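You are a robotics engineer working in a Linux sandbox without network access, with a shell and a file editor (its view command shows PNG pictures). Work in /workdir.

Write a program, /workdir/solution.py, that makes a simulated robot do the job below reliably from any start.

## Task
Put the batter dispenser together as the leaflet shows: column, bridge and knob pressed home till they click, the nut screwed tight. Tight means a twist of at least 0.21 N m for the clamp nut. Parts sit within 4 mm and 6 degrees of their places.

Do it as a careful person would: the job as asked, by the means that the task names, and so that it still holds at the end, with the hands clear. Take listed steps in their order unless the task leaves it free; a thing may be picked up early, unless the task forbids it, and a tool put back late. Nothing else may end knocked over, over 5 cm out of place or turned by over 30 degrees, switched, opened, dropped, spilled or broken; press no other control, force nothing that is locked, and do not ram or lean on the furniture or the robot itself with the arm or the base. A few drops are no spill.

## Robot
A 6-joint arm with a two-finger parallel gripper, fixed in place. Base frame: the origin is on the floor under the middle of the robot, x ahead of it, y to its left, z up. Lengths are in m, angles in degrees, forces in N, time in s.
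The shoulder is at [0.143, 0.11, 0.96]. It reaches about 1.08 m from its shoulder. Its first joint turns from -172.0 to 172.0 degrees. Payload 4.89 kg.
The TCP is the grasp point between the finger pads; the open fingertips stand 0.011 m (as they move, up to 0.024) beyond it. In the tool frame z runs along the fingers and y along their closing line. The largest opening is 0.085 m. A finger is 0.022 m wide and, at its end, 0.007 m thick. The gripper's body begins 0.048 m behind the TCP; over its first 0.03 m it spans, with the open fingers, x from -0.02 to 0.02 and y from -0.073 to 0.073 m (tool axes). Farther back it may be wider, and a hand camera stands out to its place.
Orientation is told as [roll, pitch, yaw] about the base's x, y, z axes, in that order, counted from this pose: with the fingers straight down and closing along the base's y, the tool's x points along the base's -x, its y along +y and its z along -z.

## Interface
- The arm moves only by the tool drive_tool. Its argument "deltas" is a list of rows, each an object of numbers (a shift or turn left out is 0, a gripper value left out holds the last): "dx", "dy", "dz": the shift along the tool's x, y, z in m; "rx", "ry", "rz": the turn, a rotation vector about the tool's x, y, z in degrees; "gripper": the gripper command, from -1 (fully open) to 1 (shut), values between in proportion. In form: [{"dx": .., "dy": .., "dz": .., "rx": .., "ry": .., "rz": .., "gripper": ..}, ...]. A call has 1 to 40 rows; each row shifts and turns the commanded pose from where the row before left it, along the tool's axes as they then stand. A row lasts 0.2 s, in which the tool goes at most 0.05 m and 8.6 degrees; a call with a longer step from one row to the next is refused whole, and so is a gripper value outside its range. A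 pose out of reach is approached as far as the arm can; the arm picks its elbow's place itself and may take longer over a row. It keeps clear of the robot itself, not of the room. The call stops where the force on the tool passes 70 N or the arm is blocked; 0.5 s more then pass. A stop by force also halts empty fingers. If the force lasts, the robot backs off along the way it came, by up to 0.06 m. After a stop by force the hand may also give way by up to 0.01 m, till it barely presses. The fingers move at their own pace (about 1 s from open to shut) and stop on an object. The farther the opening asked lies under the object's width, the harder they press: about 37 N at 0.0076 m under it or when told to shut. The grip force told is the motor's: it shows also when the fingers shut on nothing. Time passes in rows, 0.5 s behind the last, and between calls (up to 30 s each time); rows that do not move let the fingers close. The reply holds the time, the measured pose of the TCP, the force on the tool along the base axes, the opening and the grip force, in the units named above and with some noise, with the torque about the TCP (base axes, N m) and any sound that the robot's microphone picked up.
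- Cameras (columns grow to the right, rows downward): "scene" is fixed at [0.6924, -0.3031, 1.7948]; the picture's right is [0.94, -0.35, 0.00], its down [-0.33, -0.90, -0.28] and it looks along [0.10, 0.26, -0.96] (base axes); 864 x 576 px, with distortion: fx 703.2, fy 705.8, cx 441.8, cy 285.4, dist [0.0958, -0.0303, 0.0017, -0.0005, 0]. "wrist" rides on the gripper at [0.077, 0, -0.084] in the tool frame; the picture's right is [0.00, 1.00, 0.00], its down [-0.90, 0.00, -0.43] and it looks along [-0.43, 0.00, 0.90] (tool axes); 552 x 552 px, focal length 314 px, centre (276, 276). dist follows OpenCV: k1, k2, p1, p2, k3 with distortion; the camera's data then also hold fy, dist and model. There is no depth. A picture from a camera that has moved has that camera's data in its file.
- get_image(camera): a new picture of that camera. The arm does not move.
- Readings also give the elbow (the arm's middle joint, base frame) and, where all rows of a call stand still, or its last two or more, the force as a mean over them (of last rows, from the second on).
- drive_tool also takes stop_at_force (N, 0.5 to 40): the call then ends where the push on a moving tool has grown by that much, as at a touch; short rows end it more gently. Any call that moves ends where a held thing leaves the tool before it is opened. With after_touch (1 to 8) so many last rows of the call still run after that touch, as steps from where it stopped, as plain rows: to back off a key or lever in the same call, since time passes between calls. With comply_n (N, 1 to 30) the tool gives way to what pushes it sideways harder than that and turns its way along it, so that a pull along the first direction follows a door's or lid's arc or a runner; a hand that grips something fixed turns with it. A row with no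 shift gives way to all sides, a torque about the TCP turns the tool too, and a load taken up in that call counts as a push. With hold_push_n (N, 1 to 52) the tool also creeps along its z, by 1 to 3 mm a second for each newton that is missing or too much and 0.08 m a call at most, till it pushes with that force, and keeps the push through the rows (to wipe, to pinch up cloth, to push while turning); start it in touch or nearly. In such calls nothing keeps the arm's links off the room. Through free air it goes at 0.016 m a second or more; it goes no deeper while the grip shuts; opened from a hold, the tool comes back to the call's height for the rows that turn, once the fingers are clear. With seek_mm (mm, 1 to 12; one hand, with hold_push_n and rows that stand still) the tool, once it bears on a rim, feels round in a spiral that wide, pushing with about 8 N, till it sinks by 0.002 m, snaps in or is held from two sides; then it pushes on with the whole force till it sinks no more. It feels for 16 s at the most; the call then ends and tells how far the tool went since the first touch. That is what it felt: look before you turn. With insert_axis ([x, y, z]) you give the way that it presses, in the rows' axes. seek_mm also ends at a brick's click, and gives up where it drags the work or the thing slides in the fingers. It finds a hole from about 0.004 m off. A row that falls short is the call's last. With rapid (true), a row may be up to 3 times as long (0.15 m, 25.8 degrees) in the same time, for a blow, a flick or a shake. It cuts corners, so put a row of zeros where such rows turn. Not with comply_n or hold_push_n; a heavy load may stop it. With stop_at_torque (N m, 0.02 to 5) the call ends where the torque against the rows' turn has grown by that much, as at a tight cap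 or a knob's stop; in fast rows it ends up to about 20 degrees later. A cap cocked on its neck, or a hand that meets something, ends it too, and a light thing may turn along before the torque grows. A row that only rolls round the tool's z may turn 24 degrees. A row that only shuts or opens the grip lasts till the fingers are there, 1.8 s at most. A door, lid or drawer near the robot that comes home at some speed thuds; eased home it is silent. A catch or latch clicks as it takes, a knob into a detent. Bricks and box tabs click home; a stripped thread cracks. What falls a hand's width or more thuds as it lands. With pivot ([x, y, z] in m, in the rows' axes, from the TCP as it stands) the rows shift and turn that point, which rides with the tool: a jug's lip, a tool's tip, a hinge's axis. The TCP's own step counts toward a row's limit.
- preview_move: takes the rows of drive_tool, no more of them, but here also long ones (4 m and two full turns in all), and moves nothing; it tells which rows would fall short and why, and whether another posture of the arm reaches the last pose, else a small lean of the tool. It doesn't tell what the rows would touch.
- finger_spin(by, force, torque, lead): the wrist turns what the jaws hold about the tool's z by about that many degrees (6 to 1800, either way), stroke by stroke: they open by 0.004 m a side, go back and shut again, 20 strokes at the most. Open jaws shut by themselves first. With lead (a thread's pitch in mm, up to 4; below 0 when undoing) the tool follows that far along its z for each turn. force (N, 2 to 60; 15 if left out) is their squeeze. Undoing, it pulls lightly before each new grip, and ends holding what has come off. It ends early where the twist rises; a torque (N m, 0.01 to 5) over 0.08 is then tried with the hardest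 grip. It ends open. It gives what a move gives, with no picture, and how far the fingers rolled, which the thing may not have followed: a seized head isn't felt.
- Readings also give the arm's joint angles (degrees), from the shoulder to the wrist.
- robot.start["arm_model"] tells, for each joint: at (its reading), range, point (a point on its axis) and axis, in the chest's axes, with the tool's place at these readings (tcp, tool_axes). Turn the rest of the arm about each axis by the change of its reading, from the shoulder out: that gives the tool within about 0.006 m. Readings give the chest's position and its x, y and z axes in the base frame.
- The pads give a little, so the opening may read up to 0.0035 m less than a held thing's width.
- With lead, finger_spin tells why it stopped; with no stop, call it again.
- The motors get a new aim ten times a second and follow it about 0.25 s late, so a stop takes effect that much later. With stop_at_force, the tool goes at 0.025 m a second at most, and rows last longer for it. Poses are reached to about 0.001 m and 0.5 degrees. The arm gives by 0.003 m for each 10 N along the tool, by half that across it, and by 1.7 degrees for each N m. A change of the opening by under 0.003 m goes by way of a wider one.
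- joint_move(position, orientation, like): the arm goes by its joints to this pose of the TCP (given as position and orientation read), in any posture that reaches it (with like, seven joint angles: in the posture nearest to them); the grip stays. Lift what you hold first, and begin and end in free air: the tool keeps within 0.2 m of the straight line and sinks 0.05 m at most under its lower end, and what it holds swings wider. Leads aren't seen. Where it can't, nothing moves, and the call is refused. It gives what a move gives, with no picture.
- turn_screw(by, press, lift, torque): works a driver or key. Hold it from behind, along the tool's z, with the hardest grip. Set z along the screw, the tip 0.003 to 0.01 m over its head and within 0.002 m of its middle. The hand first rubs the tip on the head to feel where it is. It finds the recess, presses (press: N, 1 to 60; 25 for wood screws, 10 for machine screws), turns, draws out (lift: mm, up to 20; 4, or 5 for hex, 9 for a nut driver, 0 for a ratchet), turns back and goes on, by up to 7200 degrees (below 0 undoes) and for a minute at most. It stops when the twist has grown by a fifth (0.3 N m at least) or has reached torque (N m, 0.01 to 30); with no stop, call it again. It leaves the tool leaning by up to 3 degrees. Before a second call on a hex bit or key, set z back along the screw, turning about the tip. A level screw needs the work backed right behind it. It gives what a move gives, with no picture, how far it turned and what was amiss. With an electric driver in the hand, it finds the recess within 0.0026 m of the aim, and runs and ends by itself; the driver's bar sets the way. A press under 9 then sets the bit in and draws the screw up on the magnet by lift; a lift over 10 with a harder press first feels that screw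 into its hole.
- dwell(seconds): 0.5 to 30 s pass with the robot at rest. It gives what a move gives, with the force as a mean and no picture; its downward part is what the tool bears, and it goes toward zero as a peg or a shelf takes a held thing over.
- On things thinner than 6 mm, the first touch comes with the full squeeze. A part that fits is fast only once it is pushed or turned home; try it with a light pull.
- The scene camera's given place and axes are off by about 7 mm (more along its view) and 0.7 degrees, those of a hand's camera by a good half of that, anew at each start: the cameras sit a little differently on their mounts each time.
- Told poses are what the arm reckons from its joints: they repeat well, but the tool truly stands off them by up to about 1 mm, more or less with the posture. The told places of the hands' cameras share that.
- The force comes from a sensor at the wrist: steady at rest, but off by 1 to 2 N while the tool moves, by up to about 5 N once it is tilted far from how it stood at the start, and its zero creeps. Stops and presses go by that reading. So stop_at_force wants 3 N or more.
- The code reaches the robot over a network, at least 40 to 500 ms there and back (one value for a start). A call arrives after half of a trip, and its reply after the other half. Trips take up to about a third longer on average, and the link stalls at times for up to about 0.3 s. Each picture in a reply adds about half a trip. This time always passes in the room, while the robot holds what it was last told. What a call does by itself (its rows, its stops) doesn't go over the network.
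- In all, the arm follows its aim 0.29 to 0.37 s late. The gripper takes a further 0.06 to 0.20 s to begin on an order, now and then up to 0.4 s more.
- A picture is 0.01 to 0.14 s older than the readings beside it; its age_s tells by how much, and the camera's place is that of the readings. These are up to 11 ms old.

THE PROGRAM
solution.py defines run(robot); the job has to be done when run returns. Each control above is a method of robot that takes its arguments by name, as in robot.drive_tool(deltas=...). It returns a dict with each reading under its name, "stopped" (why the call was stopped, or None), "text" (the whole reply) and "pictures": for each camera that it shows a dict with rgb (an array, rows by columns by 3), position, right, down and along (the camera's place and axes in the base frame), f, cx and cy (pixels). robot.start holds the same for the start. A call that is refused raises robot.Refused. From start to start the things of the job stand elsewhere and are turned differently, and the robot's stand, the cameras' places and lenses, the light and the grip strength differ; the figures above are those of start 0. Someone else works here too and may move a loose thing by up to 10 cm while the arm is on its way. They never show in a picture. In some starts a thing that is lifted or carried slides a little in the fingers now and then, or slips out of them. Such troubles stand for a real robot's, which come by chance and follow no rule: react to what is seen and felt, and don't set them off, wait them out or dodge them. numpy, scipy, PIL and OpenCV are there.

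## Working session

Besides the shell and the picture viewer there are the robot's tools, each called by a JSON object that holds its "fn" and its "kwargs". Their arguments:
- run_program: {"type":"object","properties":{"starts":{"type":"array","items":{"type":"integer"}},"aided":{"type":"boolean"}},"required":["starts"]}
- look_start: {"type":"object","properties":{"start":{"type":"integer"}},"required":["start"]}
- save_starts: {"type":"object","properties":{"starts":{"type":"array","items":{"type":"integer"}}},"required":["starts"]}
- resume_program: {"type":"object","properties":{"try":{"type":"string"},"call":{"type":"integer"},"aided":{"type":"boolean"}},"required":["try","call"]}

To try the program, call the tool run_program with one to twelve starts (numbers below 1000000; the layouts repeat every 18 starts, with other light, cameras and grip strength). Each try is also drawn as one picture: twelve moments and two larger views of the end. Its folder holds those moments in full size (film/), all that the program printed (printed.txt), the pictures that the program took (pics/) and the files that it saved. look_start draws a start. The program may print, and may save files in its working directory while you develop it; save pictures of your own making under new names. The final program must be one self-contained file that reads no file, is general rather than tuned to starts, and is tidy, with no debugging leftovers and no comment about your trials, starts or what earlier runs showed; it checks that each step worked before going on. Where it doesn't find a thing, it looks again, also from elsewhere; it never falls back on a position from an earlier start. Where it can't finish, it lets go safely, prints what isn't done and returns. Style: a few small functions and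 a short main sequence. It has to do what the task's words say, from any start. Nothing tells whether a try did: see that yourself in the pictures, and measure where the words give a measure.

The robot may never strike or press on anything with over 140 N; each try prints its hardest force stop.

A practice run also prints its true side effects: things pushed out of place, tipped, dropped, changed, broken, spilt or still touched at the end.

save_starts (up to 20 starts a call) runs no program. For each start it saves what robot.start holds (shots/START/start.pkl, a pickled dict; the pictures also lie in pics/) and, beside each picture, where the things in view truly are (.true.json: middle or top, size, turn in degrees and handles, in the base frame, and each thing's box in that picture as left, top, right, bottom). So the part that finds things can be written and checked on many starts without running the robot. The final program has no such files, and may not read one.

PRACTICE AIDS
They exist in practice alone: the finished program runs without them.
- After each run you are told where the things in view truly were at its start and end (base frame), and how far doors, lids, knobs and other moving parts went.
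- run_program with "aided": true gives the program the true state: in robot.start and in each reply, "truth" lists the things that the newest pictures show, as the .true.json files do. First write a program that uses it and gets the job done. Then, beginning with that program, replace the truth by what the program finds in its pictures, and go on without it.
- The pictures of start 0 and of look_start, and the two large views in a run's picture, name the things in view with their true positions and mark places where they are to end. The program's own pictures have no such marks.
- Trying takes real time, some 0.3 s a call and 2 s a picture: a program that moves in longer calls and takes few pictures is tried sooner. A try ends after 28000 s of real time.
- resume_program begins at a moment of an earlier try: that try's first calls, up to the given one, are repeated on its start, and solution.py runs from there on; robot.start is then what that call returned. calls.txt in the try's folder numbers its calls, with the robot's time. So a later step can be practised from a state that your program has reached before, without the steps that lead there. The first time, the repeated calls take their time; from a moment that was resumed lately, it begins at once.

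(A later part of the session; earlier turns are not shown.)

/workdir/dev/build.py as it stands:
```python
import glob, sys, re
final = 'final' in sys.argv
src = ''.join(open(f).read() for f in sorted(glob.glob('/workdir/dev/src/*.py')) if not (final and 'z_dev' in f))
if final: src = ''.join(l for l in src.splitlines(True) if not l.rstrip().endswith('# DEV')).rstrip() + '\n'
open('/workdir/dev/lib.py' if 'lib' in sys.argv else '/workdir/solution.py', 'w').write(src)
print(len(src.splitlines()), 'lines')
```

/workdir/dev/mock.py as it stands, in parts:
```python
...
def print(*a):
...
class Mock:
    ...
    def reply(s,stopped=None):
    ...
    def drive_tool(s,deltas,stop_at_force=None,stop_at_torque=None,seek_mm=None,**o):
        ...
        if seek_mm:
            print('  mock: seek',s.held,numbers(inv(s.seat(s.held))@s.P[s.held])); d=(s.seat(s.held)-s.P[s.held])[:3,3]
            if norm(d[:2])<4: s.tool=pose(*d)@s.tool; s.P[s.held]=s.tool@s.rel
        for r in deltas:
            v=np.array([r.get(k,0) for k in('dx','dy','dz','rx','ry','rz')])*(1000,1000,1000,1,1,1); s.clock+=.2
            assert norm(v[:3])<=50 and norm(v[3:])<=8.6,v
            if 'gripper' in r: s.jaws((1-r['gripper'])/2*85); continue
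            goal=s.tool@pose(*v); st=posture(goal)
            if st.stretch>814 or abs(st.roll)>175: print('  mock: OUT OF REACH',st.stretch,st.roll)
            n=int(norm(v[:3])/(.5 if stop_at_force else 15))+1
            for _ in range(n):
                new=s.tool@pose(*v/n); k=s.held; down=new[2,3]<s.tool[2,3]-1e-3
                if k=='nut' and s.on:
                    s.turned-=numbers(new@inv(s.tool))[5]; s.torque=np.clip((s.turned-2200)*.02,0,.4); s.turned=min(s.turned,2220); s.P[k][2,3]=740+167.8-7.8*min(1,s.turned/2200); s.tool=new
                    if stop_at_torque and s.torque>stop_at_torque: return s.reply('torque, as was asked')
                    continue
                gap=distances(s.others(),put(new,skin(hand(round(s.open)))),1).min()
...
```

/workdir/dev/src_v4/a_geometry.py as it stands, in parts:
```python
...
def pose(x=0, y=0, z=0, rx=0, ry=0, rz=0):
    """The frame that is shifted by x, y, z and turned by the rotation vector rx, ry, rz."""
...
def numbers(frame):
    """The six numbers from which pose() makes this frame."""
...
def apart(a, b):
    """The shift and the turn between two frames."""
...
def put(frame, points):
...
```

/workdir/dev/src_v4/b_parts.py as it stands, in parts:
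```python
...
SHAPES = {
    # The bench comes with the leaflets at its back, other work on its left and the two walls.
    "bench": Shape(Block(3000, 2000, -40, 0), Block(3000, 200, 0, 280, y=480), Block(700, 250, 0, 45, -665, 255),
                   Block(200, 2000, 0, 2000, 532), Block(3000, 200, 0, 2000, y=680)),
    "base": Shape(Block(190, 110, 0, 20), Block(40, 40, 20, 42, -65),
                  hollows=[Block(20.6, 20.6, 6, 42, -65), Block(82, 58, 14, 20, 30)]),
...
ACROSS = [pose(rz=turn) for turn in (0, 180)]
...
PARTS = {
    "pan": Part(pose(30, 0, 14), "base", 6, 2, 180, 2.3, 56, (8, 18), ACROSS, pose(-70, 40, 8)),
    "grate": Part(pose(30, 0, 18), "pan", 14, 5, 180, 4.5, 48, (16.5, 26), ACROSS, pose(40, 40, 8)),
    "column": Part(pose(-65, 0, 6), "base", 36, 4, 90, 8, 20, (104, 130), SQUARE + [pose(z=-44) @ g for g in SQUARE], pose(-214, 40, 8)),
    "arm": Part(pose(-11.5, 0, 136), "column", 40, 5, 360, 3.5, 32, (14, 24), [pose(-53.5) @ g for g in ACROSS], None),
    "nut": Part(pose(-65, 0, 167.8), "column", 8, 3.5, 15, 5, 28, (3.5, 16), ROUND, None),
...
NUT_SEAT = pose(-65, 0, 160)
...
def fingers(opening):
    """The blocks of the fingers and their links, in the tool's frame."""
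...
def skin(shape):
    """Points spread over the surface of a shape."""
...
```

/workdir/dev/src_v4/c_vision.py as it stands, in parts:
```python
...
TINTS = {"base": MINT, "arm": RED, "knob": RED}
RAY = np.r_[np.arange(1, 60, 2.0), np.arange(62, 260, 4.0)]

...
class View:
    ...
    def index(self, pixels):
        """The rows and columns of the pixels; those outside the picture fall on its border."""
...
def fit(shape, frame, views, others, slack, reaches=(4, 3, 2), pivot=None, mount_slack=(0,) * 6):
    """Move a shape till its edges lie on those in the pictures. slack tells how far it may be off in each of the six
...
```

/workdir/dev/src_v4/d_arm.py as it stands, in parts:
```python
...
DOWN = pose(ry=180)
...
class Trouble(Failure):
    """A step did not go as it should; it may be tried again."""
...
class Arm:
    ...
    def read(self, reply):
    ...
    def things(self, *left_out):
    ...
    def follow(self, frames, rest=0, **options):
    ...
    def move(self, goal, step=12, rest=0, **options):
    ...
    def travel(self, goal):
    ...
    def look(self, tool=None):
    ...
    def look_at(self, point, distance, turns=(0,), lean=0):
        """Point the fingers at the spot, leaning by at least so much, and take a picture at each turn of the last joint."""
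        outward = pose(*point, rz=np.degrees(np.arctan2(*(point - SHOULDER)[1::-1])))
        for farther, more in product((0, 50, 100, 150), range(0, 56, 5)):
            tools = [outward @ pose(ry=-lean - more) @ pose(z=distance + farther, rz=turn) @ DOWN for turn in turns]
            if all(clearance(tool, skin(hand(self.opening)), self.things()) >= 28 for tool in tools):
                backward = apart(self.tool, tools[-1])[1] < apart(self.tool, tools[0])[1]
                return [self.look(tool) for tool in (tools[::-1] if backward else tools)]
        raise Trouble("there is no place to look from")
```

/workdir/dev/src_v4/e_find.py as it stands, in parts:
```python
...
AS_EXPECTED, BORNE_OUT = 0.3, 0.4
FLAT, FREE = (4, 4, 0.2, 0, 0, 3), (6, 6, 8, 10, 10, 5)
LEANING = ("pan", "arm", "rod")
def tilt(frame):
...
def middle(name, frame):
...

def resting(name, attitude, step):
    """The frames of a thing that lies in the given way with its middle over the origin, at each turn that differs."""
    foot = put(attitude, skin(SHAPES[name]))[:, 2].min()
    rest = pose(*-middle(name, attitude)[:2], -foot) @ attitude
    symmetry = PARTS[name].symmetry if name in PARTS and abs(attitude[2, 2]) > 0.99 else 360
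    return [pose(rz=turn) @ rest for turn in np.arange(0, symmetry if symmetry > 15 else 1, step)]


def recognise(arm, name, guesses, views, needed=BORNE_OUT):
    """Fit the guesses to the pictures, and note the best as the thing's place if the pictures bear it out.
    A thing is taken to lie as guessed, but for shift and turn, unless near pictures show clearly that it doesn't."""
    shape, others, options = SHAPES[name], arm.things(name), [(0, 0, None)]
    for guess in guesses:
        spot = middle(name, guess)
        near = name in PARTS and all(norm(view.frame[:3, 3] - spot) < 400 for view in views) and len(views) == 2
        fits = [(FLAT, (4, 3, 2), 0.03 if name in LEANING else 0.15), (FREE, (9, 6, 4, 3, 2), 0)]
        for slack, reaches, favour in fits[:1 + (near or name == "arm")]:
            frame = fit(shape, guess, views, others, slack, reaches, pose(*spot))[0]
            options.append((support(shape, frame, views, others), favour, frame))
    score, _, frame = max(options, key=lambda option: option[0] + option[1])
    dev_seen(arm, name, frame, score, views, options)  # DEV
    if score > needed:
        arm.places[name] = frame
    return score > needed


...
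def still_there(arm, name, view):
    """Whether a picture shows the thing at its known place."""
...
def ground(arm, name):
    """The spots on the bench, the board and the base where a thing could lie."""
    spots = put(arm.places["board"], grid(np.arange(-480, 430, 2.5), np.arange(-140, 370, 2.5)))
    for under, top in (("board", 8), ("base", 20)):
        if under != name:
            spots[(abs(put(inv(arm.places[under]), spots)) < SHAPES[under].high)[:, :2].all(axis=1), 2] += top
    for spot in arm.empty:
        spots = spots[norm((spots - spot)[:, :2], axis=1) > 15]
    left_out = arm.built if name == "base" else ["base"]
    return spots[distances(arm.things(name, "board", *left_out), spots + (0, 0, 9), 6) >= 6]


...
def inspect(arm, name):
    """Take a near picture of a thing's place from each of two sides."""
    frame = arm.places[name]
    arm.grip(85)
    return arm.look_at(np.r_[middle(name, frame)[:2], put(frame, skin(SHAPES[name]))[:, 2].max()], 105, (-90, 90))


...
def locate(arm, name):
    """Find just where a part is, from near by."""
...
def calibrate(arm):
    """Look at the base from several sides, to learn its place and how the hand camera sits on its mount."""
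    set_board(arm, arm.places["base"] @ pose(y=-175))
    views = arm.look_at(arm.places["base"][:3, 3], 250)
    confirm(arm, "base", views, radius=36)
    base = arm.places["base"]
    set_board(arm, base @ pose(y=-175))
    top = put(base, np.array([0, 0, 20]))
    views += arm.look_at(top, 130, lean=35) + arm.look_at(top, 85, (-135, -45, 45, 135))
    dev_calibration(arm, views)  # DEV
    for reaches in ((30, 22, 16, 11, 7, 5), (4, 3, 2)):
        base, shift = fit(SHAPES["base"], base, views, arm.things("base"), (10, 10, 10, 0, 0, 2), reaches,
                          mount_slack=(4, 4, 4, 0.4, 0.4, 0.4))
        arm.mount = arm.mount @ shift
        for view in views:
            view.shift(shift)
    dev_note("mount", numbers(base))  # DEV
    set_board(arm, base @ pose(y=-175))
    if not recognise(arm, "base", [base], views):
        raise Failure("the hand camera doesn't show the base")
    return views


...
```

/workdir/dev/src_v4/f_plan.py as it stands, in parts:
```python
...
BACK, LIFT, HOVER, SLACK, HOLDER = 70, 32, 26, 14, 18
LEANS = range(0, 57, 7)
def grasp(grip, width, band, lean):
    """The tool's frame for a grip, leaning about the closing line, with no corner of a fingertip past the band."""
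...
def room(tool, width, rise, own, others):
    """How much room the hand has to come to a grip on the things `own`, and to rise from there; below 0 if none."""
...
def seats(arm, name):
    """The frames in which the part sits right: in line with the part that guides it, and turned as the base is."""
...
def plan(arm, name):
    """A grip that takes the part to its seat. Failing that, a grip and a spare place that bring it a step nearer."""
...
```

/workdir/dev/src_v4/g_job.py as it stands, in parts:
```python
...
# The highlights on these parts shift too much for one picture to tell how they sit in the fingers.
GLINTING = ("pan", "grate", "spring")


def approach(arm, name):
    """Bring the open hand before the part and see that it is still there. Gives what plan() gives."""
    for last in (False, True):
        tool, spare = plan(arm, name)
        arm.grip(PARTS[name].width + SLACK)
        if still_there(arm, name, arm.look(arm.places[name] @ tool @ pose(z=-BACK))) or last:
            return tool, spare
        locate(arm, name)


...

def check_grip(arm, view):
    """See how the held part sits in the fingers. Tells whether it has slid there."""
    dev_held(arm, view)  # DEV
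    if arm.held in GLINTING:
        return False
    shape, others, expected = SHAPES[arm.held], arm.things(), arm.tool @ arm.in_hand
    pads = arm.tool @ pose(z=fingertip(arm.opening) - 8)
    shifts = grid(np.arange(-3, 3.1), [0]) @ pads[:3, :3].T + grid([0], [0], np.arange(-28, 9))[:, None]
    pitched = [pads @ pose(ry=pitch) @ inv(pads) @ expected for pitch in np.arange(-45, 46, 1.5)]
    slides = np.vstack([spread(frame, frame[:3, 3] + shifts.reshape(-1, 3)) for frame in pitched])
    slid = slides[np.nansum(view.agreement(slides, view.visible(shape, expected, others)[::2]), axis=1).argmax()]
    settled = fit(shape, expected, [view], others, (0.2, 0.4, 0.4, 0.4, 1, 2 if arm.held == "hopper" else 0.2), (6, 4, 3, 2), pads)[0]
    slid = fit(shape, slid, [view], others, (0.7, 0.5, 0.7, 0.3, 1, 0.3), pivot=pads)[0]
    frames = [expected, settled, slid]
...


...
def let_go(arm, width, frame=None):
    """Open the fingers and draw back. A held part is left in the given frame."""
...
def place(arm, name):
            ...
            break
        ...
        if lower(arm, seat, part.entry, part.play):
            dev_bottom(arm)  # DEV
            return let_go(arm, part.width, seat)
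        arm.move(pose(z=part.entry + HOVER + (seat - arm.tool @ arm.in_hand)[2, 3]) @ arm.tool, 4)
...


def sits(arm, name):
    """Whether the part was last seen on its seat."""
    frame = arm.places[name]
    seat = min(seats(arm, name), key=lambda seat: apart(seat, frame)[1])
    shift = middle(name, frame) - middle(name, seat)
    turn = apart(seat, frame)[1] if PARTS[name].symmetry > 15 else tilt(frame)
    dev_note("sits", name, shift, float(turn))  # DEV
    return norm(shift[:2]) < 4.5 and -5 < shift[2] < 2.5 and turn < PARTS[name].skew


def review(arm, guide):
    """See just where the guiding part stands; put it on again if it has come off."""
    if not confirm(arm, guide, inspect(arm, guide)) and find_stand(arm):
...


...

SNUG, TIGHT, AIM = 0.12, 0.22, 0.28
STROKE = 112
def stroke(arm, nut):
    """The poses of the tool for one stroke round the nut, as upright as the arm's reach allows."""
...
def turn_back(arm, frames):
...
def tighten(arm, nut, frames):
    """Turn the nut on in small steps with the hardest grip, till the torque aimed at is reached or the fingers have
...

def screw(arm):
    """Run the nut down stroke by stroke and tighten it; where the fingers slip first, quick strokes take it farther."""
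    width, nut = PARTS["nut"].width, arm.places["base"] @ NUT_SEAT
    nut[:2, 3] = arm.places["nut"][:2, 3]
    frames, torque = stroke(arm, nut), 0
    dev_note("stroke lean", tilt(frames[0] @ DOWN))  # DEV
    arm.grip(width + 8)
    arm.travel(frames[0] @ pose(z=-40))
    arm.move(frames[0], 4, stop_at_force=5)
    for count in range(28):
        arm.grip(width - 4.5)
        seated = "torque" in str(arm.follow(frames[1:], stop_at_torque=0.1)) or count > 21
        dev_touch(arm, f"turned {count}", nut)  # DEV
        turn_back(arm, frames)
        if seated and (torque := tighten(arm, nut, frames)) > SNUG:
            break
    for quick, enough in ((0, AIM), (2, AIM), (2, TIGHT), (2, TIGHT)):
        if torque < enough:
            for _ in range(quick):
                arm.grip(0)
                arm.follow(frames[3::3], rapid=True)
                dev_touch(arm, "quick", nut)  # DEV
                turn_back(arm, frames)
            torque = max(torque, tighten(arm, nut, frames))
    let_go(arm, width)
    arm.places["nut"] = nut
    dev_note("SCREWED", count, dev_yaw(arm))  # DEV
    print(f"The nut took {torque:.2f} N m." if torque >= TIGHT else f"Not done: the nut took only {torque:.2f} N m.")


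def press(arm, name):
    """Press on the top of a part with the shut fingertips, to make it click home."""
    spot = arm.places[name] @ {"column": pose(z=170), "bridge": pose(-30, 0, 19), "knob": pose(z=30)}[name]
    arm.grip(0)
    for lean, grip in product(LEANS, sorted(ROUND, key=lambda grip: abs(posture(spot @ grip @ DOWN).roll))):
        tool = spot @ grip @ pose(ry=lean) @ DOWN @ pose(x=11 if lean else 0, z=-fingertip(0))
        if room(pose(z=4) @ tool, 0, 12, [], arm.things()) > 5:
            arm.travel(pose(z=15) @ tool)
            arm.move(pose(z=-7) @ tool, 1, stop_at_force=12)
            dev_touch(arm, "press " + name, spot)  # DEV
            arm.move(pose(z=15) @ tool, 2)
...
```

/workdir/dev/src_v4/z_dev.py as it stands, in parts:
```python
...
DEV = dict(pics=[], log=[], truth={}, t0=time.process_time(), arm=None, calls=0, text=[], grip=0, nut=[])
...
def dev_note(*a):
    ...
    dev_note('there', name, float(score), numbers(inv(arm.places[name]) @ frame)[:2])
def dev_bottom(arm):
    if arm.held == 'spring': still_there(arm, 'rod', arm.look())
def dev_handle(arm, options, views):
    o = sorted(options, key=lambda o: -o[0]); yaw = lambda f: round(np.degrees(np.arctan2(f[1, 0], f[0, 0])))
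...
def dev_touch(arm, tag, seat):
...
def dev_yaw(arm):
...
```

```bash
cd /workdir && cat > tmp/ed5.py <<'E'
def sub(f,a,b):
    p=f'/workdir/dev/src/{f}.py'; s=open(p).read(); assert s.count(a)==1,(f,a[:50],s.count(a)); open(p,'w').write(s.replace(a,b))
def between(f,a,b,new):
    p=f'/workdir/dev/src/{f}.py'; s=open(p).read(); i=s.index(a); j=s.index(b,i); open(p,'w').write(s[:i]+new+s[j:])
E
cat > tmp/e5.py <<'E'
exec(open('/workdir/tmp/ed5.py').read())
sub('c_vision','RAY = np.r_[np.arange(1, 60, 2.0), np.arange(62, 260, 4.0)]','RAY = np.r_[np.arange(1, 25, 0.75), np.arange(25, 60, 2.0), np.arange(62, 260, 4.0)]')
sub('e_find','''def resting(name''','''def slim(name, frame):
    """Whether the thing, as it stands, is too slim for pictures to tell its turn well."""
    return np.ptp(put(frame, skin(SHAPES[name]))[:, :2], axis=0).max() < 45


def resting(name''')
sub('e_find','''            frame = fit(shape, guess, views, others, slack, reaches, pose(*spot))[0]''','''            frame = fit(shape, guess, views, others, (*slack, 0 if slim(name, guess) else 4), reaches, pose(*spot))[0]''')
sub('e_find','FLAT, FREE = (4, 4, 0.2, 0, 0, 3), (6, 6, 8, 10, 10, 5)','FLAT, FREE = (4, 4, 0.2, 0, 0), (6, 6, 8, 10, 10)')
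sub('e_find','for turn in turns]\n    return likeliest','for turn in ([0] if slim(name, frame) else turns)]\n    return likeliest')
between('g_job','def approach(','def check_grip(','''def reach_in(arm, name, goal, *stages):
    for back, step in stages:
        if arm.move(goal @ pose(z=-back), step, stop_at_force=5):
            raise Trouble(f"the fingers met something on their way to the {name}")


def approach(arm, name):
    """Bring the open fingers round the part, looking on the way that it is still there. Gives what plan() gives."""
    for last in (False, False, True):
        tool, spare = plan(arm, name)
        goal = arm.places[name] @ tool
        arm.grip(PARTS[name].width + SLACK)
        if still_there(arm, name, arm.look(goal @ pose(z=-BACK))) or last:
            reach_in(arm, name, goal, (BACK - 8, 4), (8, 5))
            if still_there(arm, name, arm.look()) or last:
                reach_in(arm, name, goal, (0, 2))
                return tool, spare
            arm.move(goal @ pose(z=-BACK), 8)
        locate(arm, name)


def pick(arm, name):
    """Grip the part and lift it. Gives the spare place to take it to, if it can't go straight to its seat."""
    tool, spare = approach(arm, name)
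    x, _, z, _, pitch, _ = numbers(inv(arm.tool) @ arm.places[name] @ tool)
    unloaded = arm.reply["wrist_force"][2]
    arm.grip(0)
    dev_note("grip", name, arm.opening, arm.reply["grip_force"], numbers(inv(arm.places[name] @ tool) @ arm.tool), 'lean', tilt(arm.tool @ DOWN), 'spare' * (spare is not None))  # DEV
    if abs(arm.opening - PARTS[name].width) > 3:
        raise Trouble(f"the fingers missed the {name}")
    arm.held, arm.in_hand = name, pose(x, 0, z, ry=pitch) @ inv(tool)
    if arm.move(pose(z=LIFT) @ arm.tool, 4, rest=4) or unloaded - arm.reply["wrist_force"][2] > HEAVIEST:
        arm.move(arm.places[name] @ tool, 3, stop_at_force=9)
        let_go(arm, PARTS[name].width, arm.places[name])
        raise Trouble(f"the {name} is caught on something")
    dev_note("load", name, unloaded - arm.reply["wrist_force"][2])  # DEV
    return spare


''')
sub('g_job','GLINTING = ("pan", "grate", "spring")\n','GLINTING = ("pan", "grate", "spring")\nHEAVIEST = 4.8\n')
sub('g_job','            dev_bottom(arm)  # DEV\n','')
between('g_job','def sits(','def review(','''def sits(arm, name):
    """Whether the part was last seen on its seat."""
    frame = arm.places[name]
    seat = min(seats(arm, name), key=lambda seat: apart(seat, frame)[1])
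    aside = norm((middle(name, frame) - middle(name, seat))[:2])
    turn = abs(numbers(inv(seat) @ frame)[5]) if PARTS[name].symmetry > 15 else 0
    dev_note("sits", name, middle(name, frame) - middle(name, seat), top(name, frame) - top(name, seat), float(turn))  # DEV
    return (aside < (9 if name == "spring" else 4.5) and -5 < top(name, frame) - top(name, seat) < 3.5
            and turn < PARTS[name].skew and tilt(frame) < 12)


''')
sub('e_find','''def slim(''','''def top(name, frame):
    return put(frame, skin(SHAPES[name]))[:, 2].max()


def slim(''')
sub('e_find','put(frame, skin(SHAPES[name]))[:, 2].max()], 105','top(name, frame)], 105')
sub('e_find','for under, top in (("board", 8), ("base", 20)):','for under, height in (("board", 8), ("base", 20)):')
sub('e_find','.all(axis=1), 2] += top','.all(axis=1), 2] += height')
sub('e_find','''    top = put(base, np.array([0, 0, 20]))
    views += arm.look_at(top, 130, lean=35) + arm.look_at(top, 85, (-135, -45, 45, 135))''','''    spot = put(base, np.array([0, 0, 20]))
    views += arm.look_at(spot, 130, lean=35) + arm.look_at(spot, 85, (-135, -45, 45, 135))''')
sub('b_parts','"base", 6, 2, 180, 2.3, 56','"base", 6, 2, 180, 4, 56')
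sub('g_job','SNUG, TIGHT, AIM = 0.12, 0.22, 0.28','SNUG, TIGHT, AIM = 0.16, 0.24, 0.29')
between('g_job','def screw(','def press(','''def screw(arm):
    """Run the nut down stroke by stroke and tighten it; where the fingers slip first, quick strokes take it farther."""
    width, nut = PARTS["nut"].width, arm.places["base"] @ NUT_SEAT
    nut[:2, 3] = arm.places["nut"][:2, 3]
    frames, torques = stroke(arm, nut), [0]
    dev_note("stroke lean", tilt(frames[0] @ DOWN))  # DEV
    arm.grip(width + 8)
    arm.travel(frames[0] @ pose(z=-40))
    reach_in(arm, "nut", frames[0], (0, 4))
    for count in range(30):
        if torques[-1] < SNUG:
            arm.grip(width - 4.5)
            seated = "torque" in str(arm.follow(frames[1:], stop_at_torque=0.12)) or count > 20
        else:
            arm.grip(0)
            arm.follow(frames[3::3], rapid=True)
        dev_touch(arm, f"turned {count}", nut)  # DEV
        turn_back(arm, frames)
        if seated:
            torques.append(tighten(arm, nut, frames))
        if torques[-1] >= AIM or sum(torque >= TIGHT for torque in torques) > 3:
            break
    let_go(arm, width)
    arm.places["nut"] = nut
    dev_note("SCREWED", count, dev_yaw(arm))  # DEV
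    print(f"The nut took {max(torques):.2f} N m." if max(torques) >= TIGHT else f"Not done: the nut took only {max(torques):.2f} N m.")


def straighten(arm):
    """Tightening takes the ring arm round as far as the column has play. Line it up between the fingers."""
    seat, width = arm.places["base"] @ PARTS["arm"].seat, 60
    for lean, side, grip in product(LEANS, (1, -1), ACROSS):
        tool = seat @ grasp(pose(41.5) @ grip, width, (-4, 12), side * lean)
        if room(tool, width, 8, [(SHAPES["arm"], seat)], arm.things("arm")) > 0:
            arm.grip(width + SLACK)
            arm.travel(tool @ pose(z=-40))
            if not arm.move(tool, 4, stop_at_force=4):
                arm.grip(width)
                arm.places["arm"] = seat
            dev_touch(arm, f"straighten {lean}", tool)  # DEV
            return let_go(arm, width)


''')
sub('g_job','''                screw(arm)
''','''                screw(arm)
                straighten(arm)
''')
between('z_dev','def dev_bottom','def dev_handle','')
E
python tmp/e5.py && python dev/build.py lib && export OMP_NUM_THREADS=1 && (timeout 560 python dev/mock.py 4 > tmp/m6.txt 2>&1 &) ; timeout 560 python dev/mock.py 10 > tmp/m10.txt 2>&1; sleep 5; tail -n 8 tmp/m6.txt | cut -c1-400; echo; tail -n 8 tmp/m10.txt | cut -c1-400; grep -h "straighten\|there" runs/900_start10/log.txt | cut -c1-100
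```

```text
1332 lines
  mock: OUT OF REACH 814.2 81.4
  mock: OUT OF REACH 814.2 81.4
[601 #270 p55] SCREWED 19 grip 40 torques [(30, -4)]
The nut took 0.30 N m.
END pan 0.2/-0/0 grate 0.4/0/0 column 0.3/-0/0 arm 0.3/-0/0 nut 0.0/0/0 hopper 0.3/0/0 rod 0.5/0/0 spring 0.4/0/0 bridge 0.4/-0/0 knob 0.2/0/0
clicks 3 cpu 195 clock 984.8000000000577

  mock: released arm off seat [-318.55 -244.89 -135.94   -0.00    0.00   45.05] low 740.1
[667 #296 p62] SCREWED 19 grip 40 torques [(30, 69)]
The nut took 0.30 N m.
END pan 0.1/0/0 grate 0.2/-0/0 column 0.3/0/0 arm 0.0/0/0 nut 0.0/0/0 hopper 0.3/-0/0 rod 0.4/0/0 spring 0.4/0/0 bridge 0.5/0/0 knob 0.4/0/0
clicks 3 cpu 218 clock 1049.4000000000658
[77 #33 p14] there pan 0.69 [0.00 0.00]
[82 #36 p15] there pan 0.68 [0.00 0.00]
[97 #41 p16] there base 0.41 [-0.71 -0.71]
[145 #64 p23] there grate 0.74 [0.00 0.00]
[149 #67 p24] there grate 0.77 [0.00 0.00]
[159 #72 p25] there pan 0.55 [0.00 0.00]
[211 #95 p32] there column 0.55 [-0.00  0.00]
[216 #98 p33] there column 0.64 [-0.00  0.00]
[228 #103 p34] there base 0.61 [0.00 0.00]
[280 #126 p41] there arm 0.57 [-0.00  0.00]
[284 #129 p42] there arm 0.58 [-0.00  0.00]
[341 #152 p48] there arm 0.71 [-0.00  0.00]
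[345 #155 p49] there arm 0.72 [-0.00  0.00]
[358 #160 p50] there column 0.62 [-0.00  0.00]
[413 #183 p57] there nut 0.55 [0.00 0.00]
[417 #186 p58] there nut 0.58 [0.00 0.00]
[430 #191 p59] there column 0.23 [0.00 0.00]
[678 #300 p62] straighten 28  [ 0.00 -0.00 -0.00] F [0 0 0] M [0 0 0] o 60 
[712 #315 p67] there hopper 0.7 [-0.00  0.00]
[716 #318 p68] there hopper 0.72 [-0.00  0.00]
[727 #323 p69] there arm 0.54 [0.00 0.00]
[782 #346 p76] there rod 0.57 [0.00 0.00]
[786 #349 p77] there rod 0.55 [0.00 0.00]
[798 #354 p78] there hopper 0.65 [ 0.00 -0.00]
[859 #378 p85] there spring 0.56 [0.00 0.00]
[864 #381 p86] there spring 0.58 [0.00 0.00]
[876 #386 p87] there rod 0.56 [0.00 0.00]
[937 #410 p94] there bridge 0.57 [0.00 0.00]
[941 #413 p95] there bridge 0.52 [0.00 0.00]
[952 #418 p96] there rod 0.31 [-0.00  0.00]
[1008 #441 p103] there knob 0.63 [0.00 0.00]
[1012 #444 p104] there knob 0.62 [0.00 0.00]
[1024 #449 p105] there rod 0.5 [0.00 0.00]
```

```bash
cd /workdir && export OMP_NUM_THREADS=1 && sed -i "s/print('  mock: OUT OF REACH',st.stretch,st.roll)/print('  mock: OUT OF REACH',st.stretch,st.roll,[f.name for f in __import__('traceback').extract_stack()[-8:-2]])/" dev/mock.py && timeout 300 python dev/mock.py 4 2>&1 | grep -m2 REACH; cat tmp/m6.txt | head -5
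```

```text
  mock: OUT OF REACH 814.2 81.4 ['look_at', 'look', 'look', 'travel', 'follow', 'send']
  mock: OUT OF REACH 814.2 81.4 ['look_at', 'look', 'look', 'travel', 'follow', 'send']
  mock: OUT OF REACH 814.2 81.4
  mock: OUT OF REACH 814.2 81.4
[601 #270 p55] SCREWED 19 grip 40 torques [(30, -4)]
The nut took 0.30 N m.
END pan 0.2/-0/0 grate 0.4/0/0 column 0.3/-0/0 arm 0.3/-0/0 nut 0.0/0/0 hopper 0.3/0/0 rod 0.5/0/0 spring 0.4/0/0 bridge 0.4/-0/0 knob 0.2/0/0
```

```bash
cd /workdir && python dev/build.py && cp -r dev/src dev/src_v5
```

```text
1332 lines
```

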